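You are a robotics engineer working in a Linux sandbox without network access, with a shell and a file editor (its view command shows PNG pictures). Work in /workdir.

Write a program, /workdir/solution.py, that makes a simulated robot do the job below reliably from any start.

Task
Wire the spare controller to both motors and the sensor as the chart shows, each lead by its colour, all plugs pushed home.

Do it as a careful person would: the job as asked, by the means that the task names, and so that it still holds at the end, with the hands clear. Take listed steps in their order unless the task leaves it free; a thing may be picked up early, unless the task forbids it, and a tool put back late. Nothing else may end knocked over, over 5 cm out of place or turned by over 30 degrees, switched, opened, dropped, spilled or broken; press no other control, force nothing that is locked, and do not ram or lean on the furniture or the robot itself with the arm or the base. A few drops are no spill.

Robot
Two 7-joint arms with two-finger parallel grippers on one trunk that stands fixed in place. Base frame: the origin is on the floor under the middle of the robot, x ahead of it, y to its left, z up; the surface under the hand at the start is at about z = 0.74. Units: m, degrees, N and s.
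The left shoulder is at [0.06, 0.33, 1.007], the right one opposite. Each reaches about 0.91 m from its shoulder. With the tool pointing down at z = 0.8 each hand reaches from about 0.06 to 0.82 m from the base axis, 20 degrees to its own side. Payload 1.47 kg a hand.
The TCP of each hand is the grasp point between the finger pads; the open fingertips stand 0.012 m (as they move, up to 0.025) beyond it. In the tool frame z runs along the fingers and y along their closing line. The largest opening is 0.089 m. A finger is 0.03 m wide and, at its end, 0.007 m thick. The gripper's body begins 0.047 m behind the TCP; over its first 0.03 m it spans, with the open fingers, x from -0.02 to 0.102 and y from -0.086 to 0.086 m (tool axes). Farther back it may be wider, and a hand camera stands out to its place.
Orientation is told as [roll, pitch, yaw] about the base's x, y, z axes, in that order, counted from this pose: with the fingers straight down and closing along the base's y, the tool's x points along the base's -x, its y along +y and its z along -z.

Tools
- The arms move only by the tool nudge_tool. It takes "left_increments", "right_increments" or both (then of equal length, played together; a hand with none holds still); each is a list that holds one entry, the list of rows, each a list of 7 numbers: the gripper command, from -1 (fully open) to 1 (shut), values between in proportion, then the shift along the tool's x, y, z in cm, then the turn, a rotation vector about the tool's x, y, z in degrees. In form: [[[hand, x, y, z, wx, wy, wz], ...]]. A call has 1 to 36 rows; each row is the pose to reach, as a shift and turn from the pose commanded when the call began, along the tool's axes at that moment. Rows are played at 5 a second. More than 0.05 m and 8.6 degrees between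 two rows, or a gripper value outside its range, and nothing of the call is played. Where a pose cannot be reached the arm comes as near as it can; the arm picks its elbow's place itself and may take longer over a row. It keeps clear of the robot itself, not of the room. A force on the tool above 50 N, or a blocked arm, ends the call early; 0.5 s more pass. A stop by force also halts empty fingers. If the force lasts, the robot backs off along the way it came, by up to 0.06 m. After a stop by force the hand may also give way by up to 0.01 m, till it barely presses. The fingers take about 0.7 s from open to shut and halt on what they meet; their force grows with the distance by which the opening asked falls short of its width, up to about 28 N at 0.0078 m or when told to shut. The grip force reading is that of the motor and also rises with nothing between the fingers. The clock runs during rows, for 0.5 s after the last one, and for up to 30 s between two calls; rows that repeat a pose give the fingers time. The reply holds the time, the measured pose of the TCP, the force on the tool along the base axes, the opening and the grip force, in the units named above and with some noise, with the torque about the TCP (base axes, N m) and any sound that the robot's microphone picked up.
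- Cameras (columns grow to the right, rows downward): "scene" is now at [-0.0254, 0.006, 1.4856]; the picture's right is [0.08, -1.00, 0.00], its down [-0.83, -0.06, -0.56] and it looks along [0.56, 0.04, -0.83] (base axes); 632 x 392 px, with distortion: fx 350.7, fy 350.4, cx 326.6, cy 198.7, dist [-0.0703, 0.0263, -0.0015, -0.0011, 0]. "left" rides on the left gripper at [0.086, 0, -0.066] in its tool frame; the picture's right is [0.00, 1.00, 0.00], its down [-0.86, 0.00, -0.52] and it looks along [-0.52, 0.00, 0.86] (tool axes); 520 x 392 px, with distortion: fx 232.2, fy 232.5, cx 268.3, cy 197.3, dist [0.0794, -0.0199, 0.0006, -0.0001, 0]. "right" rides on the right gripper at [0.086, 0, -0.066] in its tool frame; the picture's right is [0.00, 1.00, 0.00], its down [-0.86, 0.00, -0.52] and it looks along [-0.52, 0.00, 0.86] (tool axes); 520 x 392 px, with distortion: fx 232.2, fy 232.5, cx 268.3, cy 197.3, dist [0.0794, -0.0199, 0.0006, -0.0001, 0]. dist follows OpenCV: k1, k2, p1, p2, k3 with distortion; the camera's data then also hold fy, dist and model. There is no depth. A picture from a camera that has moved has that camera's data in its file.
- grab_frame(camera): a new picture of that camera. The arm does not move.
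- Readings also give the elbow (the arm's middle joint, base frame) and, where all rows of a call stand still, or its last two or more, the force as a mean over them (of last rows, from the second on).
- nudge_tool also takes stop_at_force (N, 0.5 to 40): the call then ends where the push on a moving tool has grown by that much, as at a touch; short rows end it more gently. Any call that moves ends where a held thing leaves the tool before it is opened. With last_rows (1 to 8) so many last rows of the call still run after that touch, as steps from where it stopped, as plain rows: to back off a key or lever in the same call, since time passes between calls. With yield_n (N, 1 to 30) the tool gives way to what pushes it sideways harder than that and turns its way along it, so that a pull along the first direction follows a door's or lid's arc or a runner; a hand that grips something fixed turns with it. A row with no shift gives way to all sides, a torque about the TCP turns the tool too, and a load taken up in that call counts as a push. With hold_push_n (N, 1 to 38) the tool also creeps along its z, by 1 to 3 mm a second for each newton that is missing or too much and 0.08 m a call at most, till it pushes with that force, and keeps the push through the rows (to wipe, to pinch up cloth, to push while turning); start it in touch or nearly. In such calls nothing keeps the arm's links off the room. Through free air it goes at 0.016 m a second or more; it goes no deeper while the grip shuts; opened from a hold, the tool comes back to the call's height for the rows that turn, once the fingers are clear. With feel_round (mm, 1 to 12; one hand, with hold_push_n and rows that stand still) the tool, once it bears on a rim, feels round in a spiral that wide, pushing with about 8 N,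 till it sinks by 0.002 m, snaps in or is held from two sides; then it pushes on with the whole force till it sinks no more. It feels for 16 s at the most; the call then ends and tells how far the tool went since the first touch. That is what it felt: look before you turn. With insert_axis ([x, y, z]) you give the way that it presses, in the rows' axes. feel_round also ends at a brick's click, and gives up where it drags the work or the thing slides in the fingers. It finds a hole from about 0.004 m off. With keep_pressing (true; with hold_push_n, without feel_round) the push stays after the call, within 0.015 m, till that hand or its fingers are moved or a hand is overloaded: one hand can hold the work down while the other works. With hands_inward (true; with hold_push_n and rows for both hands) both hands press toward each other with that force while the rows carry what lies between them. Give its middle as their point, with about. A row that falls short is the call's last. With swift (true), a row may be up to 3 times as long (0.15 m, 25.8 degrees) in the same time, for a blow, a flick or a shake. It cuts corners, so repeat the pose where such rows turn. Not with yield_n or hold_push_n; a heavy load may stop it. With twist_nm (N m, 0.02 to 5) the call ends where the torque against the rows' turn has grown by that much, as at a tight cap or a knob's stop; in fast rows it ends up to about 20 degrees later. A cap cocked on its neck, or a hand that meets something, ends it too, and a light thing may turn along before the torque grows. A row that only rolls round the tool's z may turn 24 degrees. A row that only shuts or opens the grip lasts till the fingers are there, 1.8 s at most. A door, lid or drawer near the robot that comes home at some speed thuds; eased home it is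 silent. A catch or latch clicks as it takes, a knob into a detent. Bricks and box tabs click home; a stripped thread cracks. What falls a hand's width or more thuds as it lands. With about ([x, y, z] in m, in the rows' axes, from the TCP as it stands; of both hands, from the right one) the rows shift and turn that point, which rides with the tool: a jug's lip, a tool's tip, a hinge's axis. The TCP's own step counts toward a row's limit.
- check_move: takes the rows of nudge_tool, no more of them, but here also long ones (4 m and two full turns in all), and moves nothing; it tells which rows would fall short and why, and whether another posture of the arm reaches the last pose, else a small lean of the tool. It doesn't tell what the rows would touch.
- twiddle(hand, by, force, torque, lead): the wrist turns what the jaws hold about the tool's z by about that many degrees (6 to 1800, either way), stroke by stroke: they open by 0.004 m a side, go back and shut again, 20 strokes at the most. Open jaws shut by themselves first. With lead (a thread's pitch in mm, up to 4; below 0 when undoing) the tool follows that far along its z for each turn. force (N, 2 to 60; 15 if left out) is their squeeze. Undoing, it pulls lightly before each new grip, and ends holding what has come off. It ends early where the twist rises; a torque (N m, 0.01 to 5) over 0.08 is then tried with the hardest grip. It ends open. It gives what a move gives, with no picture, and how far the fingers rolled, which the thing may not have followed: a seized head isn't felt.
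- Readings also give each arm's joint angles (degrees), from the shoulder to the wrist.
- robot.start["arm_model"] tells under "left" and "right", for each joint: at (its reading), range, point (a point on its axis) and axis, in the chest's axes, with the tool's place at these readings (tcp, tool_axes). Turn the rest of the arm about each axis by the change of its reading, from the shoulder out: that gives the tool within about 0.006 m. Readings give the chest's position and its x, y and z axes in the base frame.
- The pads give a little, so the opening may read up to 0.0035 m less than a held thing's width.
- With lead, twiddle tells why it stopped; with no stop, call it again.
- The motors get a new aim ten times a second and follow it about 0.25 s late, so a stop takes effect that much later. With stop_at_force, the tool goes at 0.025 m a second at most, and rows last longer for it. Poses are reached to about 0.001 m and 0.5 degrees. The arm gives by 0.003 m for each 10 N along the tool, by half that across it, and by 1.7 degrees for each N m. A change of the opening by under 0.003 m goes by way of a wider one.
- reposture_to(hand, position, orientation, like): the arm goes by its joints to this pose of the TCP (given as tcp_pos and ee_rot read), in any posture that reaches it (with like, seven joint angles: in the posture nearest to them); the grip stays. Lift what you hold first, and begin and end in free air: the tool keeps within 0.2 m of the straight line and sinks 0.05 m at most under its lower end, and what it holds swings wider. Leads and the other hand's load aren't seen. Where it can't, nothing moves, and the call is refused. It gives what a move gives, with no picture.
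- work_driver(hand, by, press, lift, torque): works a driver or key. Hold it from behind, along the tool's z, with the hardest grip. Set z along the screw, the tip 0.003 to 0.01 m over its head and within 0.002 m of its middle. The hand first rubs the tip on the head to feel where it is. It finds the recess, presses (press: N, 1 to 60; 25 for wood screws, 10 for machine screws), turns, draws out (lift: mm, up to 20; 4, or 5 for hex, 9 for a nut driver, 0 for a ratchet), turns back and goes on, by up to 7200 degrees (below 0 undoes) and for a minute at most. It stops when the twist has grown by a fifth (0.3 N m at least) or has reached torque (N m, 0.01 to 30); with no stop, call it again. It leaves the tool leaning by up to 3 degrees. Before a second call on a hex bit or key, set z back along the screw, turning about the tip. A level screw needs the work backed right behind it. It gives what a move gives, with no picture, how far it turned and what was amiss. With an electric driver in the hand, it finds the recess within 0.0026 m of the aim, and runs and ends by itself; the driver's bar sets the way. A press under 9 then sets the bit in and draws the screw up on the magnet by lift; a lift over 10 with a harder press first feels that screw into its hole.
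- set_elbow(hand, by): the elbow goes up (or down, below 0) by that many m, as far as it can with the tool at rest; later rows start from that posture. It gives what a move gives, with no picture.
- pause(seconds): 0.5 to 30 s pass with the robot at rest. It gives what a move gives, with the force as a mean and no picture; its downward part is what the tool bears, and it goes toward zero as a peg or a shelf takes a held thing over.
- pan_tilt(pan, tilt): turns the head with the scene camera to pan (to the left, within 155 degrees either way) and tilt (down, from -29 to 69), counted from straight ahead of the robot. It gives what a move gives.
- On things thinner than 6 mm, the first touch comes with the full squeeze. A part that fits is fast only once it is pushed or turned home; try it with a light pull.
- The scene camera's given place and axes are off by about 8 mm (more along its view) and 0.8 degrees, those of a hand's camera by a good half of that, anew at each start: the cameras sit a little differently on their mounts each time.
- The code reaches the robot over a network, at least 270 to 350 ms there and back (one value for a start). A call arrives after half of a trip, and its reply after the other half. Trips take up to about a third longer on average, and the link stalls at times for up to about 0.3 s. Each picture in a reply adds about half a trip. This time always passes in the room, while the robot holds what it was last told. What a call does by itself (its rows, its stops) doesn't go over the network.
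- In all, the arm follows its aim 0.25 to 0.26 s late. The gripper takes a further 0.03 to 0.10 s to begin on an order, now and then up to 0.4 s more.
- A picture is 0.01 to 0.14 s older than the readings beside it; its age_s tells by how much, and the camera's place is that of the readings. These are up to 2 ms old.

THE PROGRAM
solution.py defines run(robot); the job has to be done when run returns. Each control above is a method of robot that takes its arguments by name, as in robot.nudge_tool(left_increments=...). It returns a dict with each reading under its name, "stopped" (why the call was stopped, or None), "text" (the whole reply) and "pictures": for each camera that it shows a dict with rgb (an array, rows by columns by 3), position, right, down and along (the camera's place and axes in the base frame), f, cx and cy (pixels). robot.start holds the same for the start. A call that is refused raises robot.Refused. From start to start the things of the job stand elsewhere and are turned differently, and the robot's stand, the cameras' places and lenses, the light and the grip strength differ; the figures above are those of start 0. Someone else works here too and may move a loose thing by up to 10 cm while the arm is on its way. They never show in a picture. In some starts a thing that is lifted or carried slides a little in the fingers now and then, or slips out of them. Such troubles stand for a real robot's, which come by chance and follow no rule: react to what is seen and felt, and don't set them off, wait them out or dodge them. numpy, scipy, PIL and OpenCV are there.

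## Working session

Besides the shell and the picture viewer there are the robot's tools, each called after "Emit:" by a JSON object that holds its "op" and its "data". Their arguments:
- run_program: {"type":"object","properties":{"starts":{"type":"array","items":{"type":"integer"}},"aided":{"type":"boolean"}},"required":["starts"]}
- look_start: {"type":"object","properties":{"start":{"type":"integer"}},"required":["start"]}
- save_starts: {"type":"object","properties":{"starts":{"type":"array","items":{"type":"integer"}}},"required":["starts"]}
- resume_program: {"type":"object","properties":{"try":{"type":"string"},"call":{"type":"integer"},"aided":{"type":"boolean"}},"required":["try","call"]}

Start 0 reads:
time_s: 0.0
left_tcp_pos: [0.4464, 0.1218, 1.0303]
left_ee_rot: [0.0, 0.0, 0.0]
left_force: [0.4, 0.5, 0.3]
left_torque: [0.04, -0.02, 0.0]
left_grip_width: 0.0889
left_gripper_force: 0.0
left_joint angles: [41.9, -7.8, -12.7, 114.8, -1.8, 72.8, -150.1]
left_elbow: [0.0768, 0.3313, 1.308]
right_tcp_pos: [0.4165, -0.2016, 1.0589]
right_ee_rot: [0.0, 0.0, 0.0]
right_force: [-0.9, 0.1, 0.1]
right_torque: [0.03, 0.01, 0.0]
right_grip_width: 0.0889
right_gripper_force: 0.0
right_joint angles: [80.4, -31.9, -46.7, 120.4, -22.8, 83.3, -138.8]
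right_elbow: [0.0792, -0.4586, 1.2731]
chest position: [0.0001, 0.0, 1.0069]
chest axes: [[1.0, 0.0004, 0.0], [-0.0004, 1.0, 0.0], [0.0, 0.0, 1.0]]
head pan, tilt: [4.4, 56.0]
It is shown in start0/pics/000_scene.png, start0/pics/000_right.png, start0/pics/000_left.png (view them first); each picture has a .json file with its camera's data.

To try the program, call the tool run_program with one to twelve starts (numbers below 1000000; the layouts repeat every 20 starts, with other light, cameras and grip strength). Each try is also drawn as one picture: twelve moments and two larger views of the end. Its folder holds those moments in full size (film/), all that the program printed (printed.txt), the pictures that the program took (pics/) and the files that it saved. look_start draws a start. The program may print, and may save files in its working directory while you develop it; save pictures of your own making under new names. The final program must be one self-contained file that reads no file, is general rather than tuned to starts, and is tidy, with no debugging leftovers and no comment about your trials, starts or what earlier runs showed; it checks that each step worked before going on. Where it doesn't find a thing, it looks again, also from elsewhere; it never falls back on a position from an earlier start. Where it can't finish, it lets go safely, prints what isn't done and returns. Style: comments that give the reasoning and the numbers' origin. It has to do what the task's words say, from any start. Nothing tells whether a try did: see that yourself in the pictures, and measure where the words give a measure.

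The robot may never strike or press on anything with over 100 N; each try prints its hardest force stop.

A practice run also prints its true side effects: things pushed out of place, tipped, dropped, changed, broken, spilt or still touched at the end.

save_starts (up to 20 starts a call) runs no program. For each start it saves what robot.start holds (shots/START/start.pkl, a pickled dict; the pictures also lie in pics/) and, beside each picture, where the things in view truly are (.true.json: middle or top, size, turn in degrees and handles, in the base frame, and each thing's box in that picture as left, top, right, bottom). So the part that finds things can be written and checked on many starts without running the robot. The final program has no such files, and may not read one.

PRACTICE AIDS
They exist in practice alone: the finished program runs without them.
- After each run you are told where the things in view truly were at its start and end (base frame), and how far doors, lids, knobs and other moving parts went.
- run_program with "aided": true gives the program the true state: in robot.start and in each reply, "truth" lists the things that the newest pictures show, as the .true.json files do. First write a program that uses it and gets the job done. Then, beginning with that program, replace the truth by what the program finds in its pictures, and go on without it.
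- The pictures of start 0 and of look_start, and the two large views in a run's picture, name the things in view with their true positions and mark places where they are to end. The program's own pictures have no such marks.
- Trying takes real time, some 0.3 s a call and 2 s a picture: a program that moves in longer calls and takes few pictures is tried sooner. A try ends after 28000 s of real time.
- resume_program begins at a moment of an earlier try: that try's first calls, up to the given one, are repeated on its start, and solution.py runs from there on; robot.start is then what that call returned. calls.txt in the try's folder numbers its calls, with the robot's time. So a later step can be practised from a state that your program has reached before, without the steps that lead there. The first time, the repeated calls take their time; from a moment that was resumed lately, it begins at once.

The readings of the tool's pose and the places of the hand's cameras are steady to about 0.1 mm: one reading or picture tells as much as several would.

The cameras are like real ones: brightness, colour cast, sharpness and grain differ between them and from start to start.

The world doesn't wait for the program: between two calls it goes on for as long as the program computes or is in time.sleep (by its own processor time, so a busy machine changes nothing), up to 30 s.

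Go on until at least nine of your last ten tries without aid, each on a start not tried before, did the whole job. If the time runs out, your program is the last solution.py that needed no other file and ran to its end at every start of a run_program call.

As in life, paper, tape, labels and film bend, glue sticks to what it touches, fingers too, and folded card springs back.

```bash
cd /workdir && ls -laR . | head -50 && cat start0/pics/*.json; nproc; free -g; python3 -c "import cv2, scipy, numpy; print(cv2.__version__, scipy.__version__, numpy.__version__)"
```

```text
.:
total 16
drwxr-xr-x  4 agent agent 4096 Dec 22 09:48 .
drwxr-xr-x 22 root  root  4096 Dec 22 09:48 ..
drwxr-xr-x  2 agent agent 4096 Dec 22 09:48 pics
drwxr-xr-x  3 agent agent 4096 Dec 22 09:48 start0

./pics:
total 8
drwxr-xr-x 2 agent agent 4096 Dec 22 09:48 .
drwxr-xr-x 4 agent agent 4096 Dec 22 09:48 ..

./start0:
total 12
drwxr-xr-x 3 agent agent 4096 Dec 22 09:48 .
drwxr-xr-x 4 agent agent 4096 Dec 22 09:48 ..
drwxr-xr-x 2 agent agent 4096 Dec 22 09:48 pics

./start0/pics:
total 864
drwxr-xr-x 2 agent agent   4096 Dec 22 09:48 .
drwxr-xr-x 3 agent agent   4096 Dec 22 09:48 ..
-rw-r--r-- 1 agent agent    274 Jan  1  1970 000_left.json
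-rw-r--r-- 1 agent agent 268655 Jan  1  1970 000_left.png
-rw-r--r-- 1 agent agent    271 Jan  1  1970 000_right.json
-rw-r--r-- 1 agent agent 263802 Jan  1  1970 000_right.png
-rw-r--r-- 1 agent agent    276 Jan  1  1970 000_scene.json
-rw-r--r-- 1 agent agent 323732 Jan  1  1970 000_scene.png
{"position": [0.3601, 0.1224, 1.0961], "right": [0.0004, 1.0, 0.0008], "down": [0.8574, -0.0007, 0.5146], "along": [0.5146, 0.0004, -0.8574], "f": 232.2, "cx": 268.3, "cy": 197.3, "fy": 232.5, "dist": [0.0794, -0.0199, 0.0006, -0.0001, 0], "model": "radial", "age_s": 0.109}{"position": [0.3302, -0.2013, 1.1254], "right": [0.0008, 1.0, 0.0005], "down": [0.8568, -0.001, 0.5156], "along": [0.5156, 0.0, -0.8568], "f": 232.2, "cx": 268.3, "cy": 197.3, "fy": 232.5, "dist": [0.0794, -0.0199, 0.0006, -0.0001, 0], "model": "radial", "age_s": 0.121}{"position": [-0.0254, 0.006, 1.4856], "right": [0.0774, -0.997, 0.0], "down": [-0.8267, -0.0642, -0.559], "along": [0.5573, 0.0433, -0.8292], "f": 350.7, "cx": 326.6, "cy": 198.7, "fy": 350.4, "dist": [-0.0703, 0.0263, -0.0015, -0.0011, 0], "model": "radial", "age_s": 0.108}2
               total        used        free      shared  buff/cache   available
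Mem:               3           0           3           0           0           3
Swap:              0           0           0
4.12.0 1.16.1 2.3.5
```

View /workdir/start0/pics/000_scene.png

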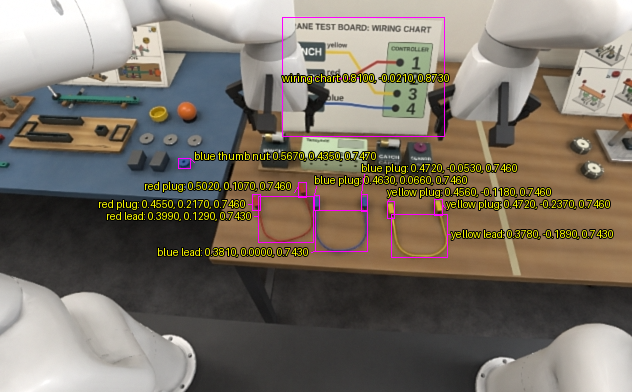

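View /workdir/start0/pics/000_right.png

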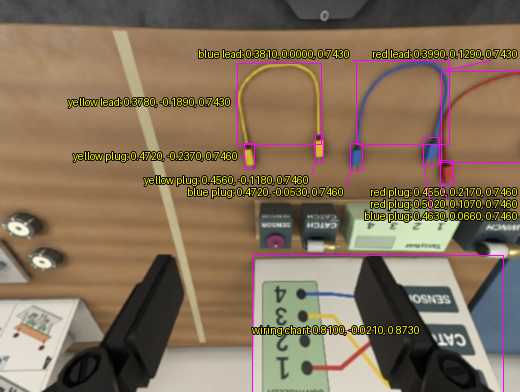

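View /workdir/start0/pics/000_left.png

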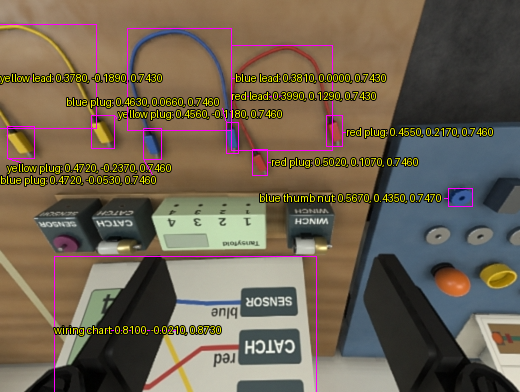

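Emit:
{"op": "save_starts", "data": {"starts": [0,1,2,3,4,5,6,7,8,9,10,11,12,13,14,15,16,17,18,19]}}

```text
shots/0: start.pkl, pics/000_scene.true.json, pics/000_right.true.json, pics/000_left.true.json
shots/1: start.pkl, pics/000_scene.true.json, pics/000_right.true.json, pics/000_left.true.json
shots/2: start.pkl, pics/000_scene.true.json, pics/000_right.true.json, pics/000_left.true.json
shots/3: start.pkl, pics/000_scene.true.json, pics/000_right.true.json, pics/000_left.true.json
shots/4: start.pkl, pics/000_scene.true.json, pics/000_right.true.json, pics/000_left.true.json
shots/5: start.pkl, pics/000_scene.true.json, pics/000_right.true.json, pics/000_left.true.json
shots/6: start.pkl, pics/000_scene.true.json, pics/000_right.true.json, pics/000_left.true.json
shots/7: start.pkl, pics/000_scene.true.json, pics/000_right.true.json, pics/000_left.true.json
shots/8: start.pkl, pics/000_scene.true.json, pics/000_right.true.json, pics/000_left.true.json
shots/9: start.pkl, pics/000_scene.true.json, pics/000_right.true.json, pics/000_left.true.json
shots/10: start.pkl, pics/000_scene.true.json, pics/000_right.true.json, pics/000_left.true.json
shots/11: start.pkl, pics/000_scene.true.json, pics/000_right.true.json, pics/000_left.true.json
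shots/12: start.pkl, pics/000_scene.true.json, pics/000_right.true.json, pics/000_left.true.json
shots/13: start.pkl, pics/000_scene.true.json, pics/000_right.true.json, pics/000_left.true.json
shots/14: start.pkl, pics/000_scene.true.json, pics/000_right.true.json, pics/000_left.true.json
shots/15: start.pkl, pics/000_scene.true.json, pics/000_right.true.json, pics/000_left.true.json
shots/16: start.pkl, pics/000_scene.true.json, pics/000_right.true.json, pics/000_left.true.json
shots/17: start.pkl, pics/000_scene.true.json, pics/000_right.true.json, pics/000_left.true.json
shots/18: start.pkl, pics/000_scene.true.json, pics/000_right.true.json, pics/000_left.true.json
shots/19: start.pkl, pics/000_scene.true.json, pics/000_right.true.json, pics/000_left.true.json
```

Emit:
{"op": "look_start", "data": {"start": 1}}

```text
time_s: 0.0
left_tcp_pos: [0.3699, 0.1282, 1.1174]
left_ee_rot: [0.0, 0.0, 0.0]
left_force: [-0.2, -0.7, 0.1]
left_torque: [0.01, 0.01, 0.01]
left_grip_width: 0.089
left_gripper_force: 0.1
left_joint angles: [60.2, -21.9, -21.1, 112.2, -7.7, 88.4, -139.2]
left_elbow: [0.0422, 0.3957, 1.299]
right_tcp_pos: [0.4172, -0.2005, 1.0731]
right_ee_rot: [0.0, 0.0, 0.0]
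right_force: [-0.6, -0.6, -0.2]
right_torque: [0.02, 0.0, -0.03]
right_grip_width: 0.0889
right_gripper_force: 0.0
right_joint angles: [80.5, -31.2, -46.1, 117.9, -22.0, 85.2, -139.2]
right_elbow: [0.0768, -0.4547, 1.2764]
chest position: [0.0002, 0.0, 1.0072]
chest axes: [[1.0, 0.0004, 0.0], [-0.0004, 1.0, 0.0], [0.0, 0.0, 1.0]]
head pan, tilt: [-4.2, 61.1]
pictures: runs/002_start1/pics/000_scene.png, runs/002_start1/pics/000_right.png, runs/002_start1/pics/000_left.png
```

```bash
cd /workdir && ls -R shots/0 runs; cat shots/0/pics/000_scene.true.json; echo; cat shots/1/pics/000_scene.true.json; echo; python3 -c "
import pickle
d=pickle.load(open('shots/0/start.pkl','rb'))
for k,v in d.items():
    if k=='pictures':
        for c,p in v.items(): print(c,{a:(b if a!='rgb' else b.shape) for a,b in p.items()})
    else: print(repr(k),repr(v))
"
```

```text
runs:
002_start1

runs/002_start1:
pics

runs/002_start1/pics:
000_left.json
000_left.png
000_right.json
000_right.png
000_scene.json
000_scene.png

shots/0:
pics
start.pkl

shots/0/pics:
000_left.json
000_left.png
000_left.true.json
000_right.json
000_right.png
000_right.true.json
000_scene.json
000_scene.png
000_scene.true.json
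{"time_s": 0.0, "things": [{"name": "yellow lead", "centre": [0.378, -0.189, 0.743], "corners": [[0.344, -0.145, 0.742], [0.362, -0.241, 0.742], [0.451, -0.239, 0.746], [0.435, -0.12, 0.746]], "top_z": 0.746, "box": [391, 214, 447, 257]}, {"name": "yellow plug", "centre": [0.456, -0.118, 0.746], "size": [0.013, 0.013, 0.046], "yaw": -82.0, "tilt": 90, "foot_top_z": [0.74, 0.753], "box": [387, 201, 394, 218]}, {"name": "yellow plug", "centre": [0.472, -0.237, 0.746], "size": [0.013, 0.013, 0.046], "yaw": -82.0, "tilt": 90, "foot_top_z": [0.74, 0.753], "box": [434, 199, 442, 215]}, {"name": "red lead", "centre": [0.399, 0.129, 0.743], "corners": [[0.355, 0.156, 0.742], [0.392, 0.074, 0.742], [0.482, 0.099, 0.746], [0.436, 0.209, 0.746]], "top_z": 0.746, "box": [258, 196, 313, 242]}, {"name": "red plug", "centre": [0.455, 0.217, 0.746], "size": [0.013, 0.013, 0.046], "yaw": -67.0, "tilt": 90, "foot_top_z": [0.74, 0.753], "box": [252, 194, 260, 210]}, {"name": "red plug", "centre": [0.502, 0.107, 0.746], "size": [0.013, 0.013, 0.046], "yaw": -67.0, "tilt": 90, "foot_top_z": [0.74, 0.753], "box": [298, 182, 306, 197]}, {"name": "blue lead", "centre": [0.381, 0.0, 0.743], "corners": [[0.348, 0.04, 0.742], [0.357, -0.044, 0.742], [0.451, -0.055, 0.746], [0.442, 0.065, 0.746]], "top_z": 0.746, "box": [315, 210, 367, 251]}, {"name": "blue plug", "centre": [0.463, 0.066, 0.746], "size": [0.013, 0.013, 0.046], "yaw": -86.0, "tilt": 90, "foot_top_z": [0.74, 0.753], "box": [314, 195, 319, 210]}, {"name": "blue plug", "centre": [0.472, -0.053, 0.746], "size": [0.013, 0.013, 0.046], "yaw": -86.0, "tilt": 90, "foot_top_z": [0.74, 0.753], "box": [361, 194, 367, 211]}, {"name": "wiring chart", "centre": [0.81, -0.021, 0.873], "size": [0.42, 0.193, 0.265], "yaw": -88.0, "tilt": 0, "foot_top_z":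 [0.74, 1.005], "box": [282, 17, 444, 136]}, {"name": "blue thumb nut", "centre": [0.567, 0.435, 0.747], "size": [0.03, 0.03, 0.014], "yaw": -90.0, "tilt": 0, "foot_top_z": [0.74, 0.754], "box": [178, 158, 190, 168]}]}
{"time_s": 0.0, "things": [{"name": "yellow lead", "centre": [0.266, -0.01, 0.744], "corners": [[0.22, -0.04, 0.744], [0.29, -0.095, 0.746], [0.353, 0.006, 0.747], [0.272, 0.046, 0.743]], "top_z": 0.747, "box": [297, 206, 348, 250]}, {"name": "yellow plug", "centre": [0.371, -0.005, 0.746], "size": [0.013, 0.013, 0.046], "yaw": -122.0, "tilt": 90, "foot_top_z": [0.74, 0.753], "box": [309, 194, 319, 206]}, {"name": "yellow plug", "centre": [0.308, -0.106, 0.746], "size": [0.013, 0.013, 0.046], "yaw": -120.0, "tilt": 90, "foot_top_z": [0.74, 0.753], "box": [347, 210, 355, 225]}, {"name": "red lead", "centre": [0.291, 0.205, 0.743], "corners": [[0.244, 0.178, 0.742], [0.317, 0.12, 0.746], [0.377, 0.224, 0.746], [0.286, 0.256, 0.742]], "top_z": 0.746, "box": [221, 204, 271, 248]}, {"name": "red plug", "centre": [0.396, 0.214, 0.746], "size": [0.013, 0.013, 0.046], "yaw": -120.0, "tilt": 90, "foot_top_z": [0.74, 0.753], "box": [235, 192, 245, 205]}, {"name": "red plug", "centre": [0.336, 0.11, 0.746], "size": [0.013, 0.013, 0.046], "yaw": -120.0, "tilt": 90, "foot_top_z": [0.74, 0.753], "box": [270, 206, 280, 221]}, {"name": "blue lead", "centre": [0.27, 0.002, 0.743], "corners": [[0.236, 0.043, 0.742], [0.245, -0.041, 0.742], [0.34, -0.055, 0.746], [0.331, 0.065, 0.746]], "top_z": 0.746, "box": [290, 209, 335, 249]}, {"name": "blue plug", "centre": [0.352, 0.066, 0.746], "size": [0.013, 0.013, 0.046], "yaw": -87.0, "tilt": 90, "foot_top_z": [0.74, 0.753], "box": [288, 200, 293, 215]}, {"name": "blue plug", "centre": [0.361, -0.054, 0.746], "size": [0.013, 0.013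, 0.046], "yaw": -87.0, "tilt": 90, "foot_top_z": [0.74, 0.753], "box": [328, 195, 334, 209]}]}
'stopped' None
'text' 'time_s: 0.0\nleft_tcp_pos: [0.4464, 0.1218, 1.0303]\nleft_ee_rot: [0.0, 0.0, 0.0]\nleft_force: [0.4, 0.5, 0.3]\nleft_torque: [0.04, -0.02, 0.0]\nleft_grip_width: 0.0889\nleft_gripper_force: 0.0\nleft_joint angles: [41.9, -7.8, -12.7, 114.8, -1.8, 72.8, -150.1]\nleft_elbow: [0.0768, 0.3313, 1.308]\nright_tcp_pos: [0.4165, -0.2016, 1.0589]\nright_ee_rot: [0.0, 0.0, 0.0]\nright_force: [-0.9, 0.1, 0.1]\nright_torque: [0.03, 0.01, 0.0]\nright_grip_width: 0.0889\nright_gripper_force: 0.0\nright_joint angles: [80.4, -31.9, -46.7, 120.4, -22.8, 83.3, -138.8]\nright_elbow: [0.0792, -0.4586, 1.2731]\nchest position: [0.0001, 0.0, 1.0069]\nchest axes: [[1.0, 0.0004, 0.0], [-0.0004, 1.0, 0.0], [0.0, 0.0, 1.0]]\nhead pan, tilt: [4.4, 56.0]'
'time_s' 0.0
'left_tcp_pos' [0.4464, 0.1218, 1.0303]
'left_ee_rot' [0.0, 0.0, 0.0]
'left_force' [0.4, 0.5, 0.3]
'left_torque' [0.04, -0.02, 0.0]
'left_grip_width' 0.0889
'left_gripper_force' 0.0
'left_joint angles' [41.9, -7.8, -12.7, 114.8, -1.8, 72.8, -150.1]
'left_elbow' [0.0768, 0.3313, 1.308]
'right_tcp_pos' [0.4165, -0.2016, 1.0589]
'right_ee_rot' [0.0, 0.0, 0.0]
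'right_force' [-0.9, 0.1, 0.1]
'right_torque' [0.03, 0.01, 0.0]
'right_grip_width' 0.0889
'right_gripper_force' 0.0
'right_joint angles' [80.4, -31.9, -46.7, 120.4, -22.8, 83.3, -138.8]
'right_elbow' [0.0792, -0.4586, 1.2731]
'chest position' [0.0001, 0.0, 1.0069]
'chest axes' [[1.0, 0.0004, 0.0], [-0.0004, 1.0, 0.0], [0.0, 0.0, 1.0]]
'head pan, tilt' [4.4, 56.0]
scene {'position': array([-0.0254,  0.006 ,  1.4856]), 'right': array([ 0.0774, -0.997 ,  0.    ]), 'down': array([-0.8267, -0.0642, -0.559 ]), 'along': array([ 0.5573,  0.0433, -0.8292]), 'f': 350.7, 'cx': 326.6, 'cy': 198.7, 'fy': 350.4, 'dist': array([-0.0703,  0.0263, -0.0015, -0.0011,  0.    ]), 'model': 'radial', 'age_s': 0.108, 'rgb': (392, 632, 3)}
right {'position': array([ 0.3302, -0.2013,  1.1254]), 'right': array([8.e-04, 1.e+00, 5.e-04]), 'down': array([ 0.8568, -0.001 ,  0.5156]), 'along': array([ 0.5156,  0.    , -0.8568]), 'f': 232.2, 'cx': 268.3, 'cy': 197.3, 'fy': 232.5, 'dist': array([ 0.0794, -0.0199,  0.0006, -0.0001,  0.    ]), 'model': 'radial', 'age_s': 0.121, 'rgb': (392, 520, 3)}
left {'position': array([0.3601, 0.1224, 1.0961]), 'right': array([4.e-04, 1.e+00, 8.e-04]), 'down': array([ 8.574e-01, -7.000e-04,  5.146e-01]), 'along': array([ 5.146e-01,  4.000e-04, -8.574e-01]), 'f': 232.2, 'cx': 268.3, 'cy': 197.3, 'fy': 232.5, 'dist': array([ 0.0794, -0.0199,  0.0006, -0.0001,  0.    ]), 'model': 'radial', 'age_s': 0.109, 'rgb': (392, 520, 3)}
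'arm_model' {'left': {'at': [41.92, -7.83, -12.71, 114.84, -1.8, 72.8, -150.13], 'range': [[-175.0, 175.0], [-116.0, 118.0], [-175.0, 175.0], [-3.0, 181.0], [-175.0, 175.0], [-95.0, 178.0], [-175.0, 175.0]], 'point': [[0.06, 0.33, 0.0], [0.06, 0.33, 0.0], [0.0303, 0.3567, 0.2903], [0.0758, 0.3314, 0.2972], [0.3806, 0.1592, 0.27], [0.3806, 0.1592, 0.27], [0.4466, 0.1214, 0.173]], 'axis': [[0.0, 0.0, -1.0], [0.668, 0.7441, 0.0], [0.1013, -0.091, -0.9907], [0.4894, 0.8715, -0.03], [-0.8286, 0.4754, 0.2957], [0.4977, 0.8673, 0.0001], [0.0, -0.0001, 1.0]], 'slides': [False, False, False, False, False, False, False], 'tcp': [0.4466, 0.1214, 0.0232], 'tool_axes': [[-1.0, -0.0003, 0.0], [-0.0003, 1.0, 0.0001], [0.0, 0.0001, -1.0]]}, 'right': {'at': [80.44, -31.88, -46.74, 120.37, -22.83, 83.25, -138.79], 'range': [[-175.0, 175.0], [-116.0, 118.0], [-175.0, 175.0], [-3.0, 181.0], [-175.0, 175.0], [-95.0, 178.0], [-175.0, 175.0]], 'point': [[0.06, -0.33, 0.0], [0.06, -0.33, 0.0], [0.0343, -0.4826, 0.2488], [0.0771, -0.4588, 0.2678], [0.3591, -0.2519, 0.2987], [0.3591, -0.2519, 0.2987], [0.4164, -0.2019, 0.2017]], 'axis': [[0.0, 0.0, 1.0], [-0.9861, 0.1661, 0.0], [-0.0877, -0.5209, 0.8491], [-0.5731, 0.7236, 0.3847], [0.7473, 0.6541, -0.117], [-0.6587, 0.7524, -0.0008], [0.0008, -0.0003, -1.0]], 'slides': [False, False, False, False, False, False, False], 'tcp': [0.4165, -0.2019, 0.0519], 'tool_axes': [[-1.0, 0.0001, -0.0008], [0.0001, 1.0, -0.0003], [0.0008, -0.0003, -1.0]]}}
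```

View /workdir/runs/002_start1/pics/000_scene.png

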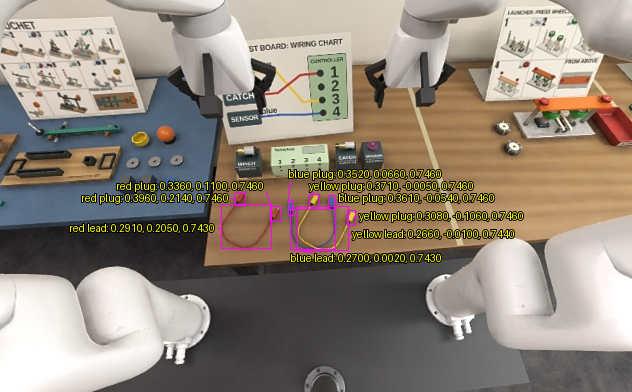

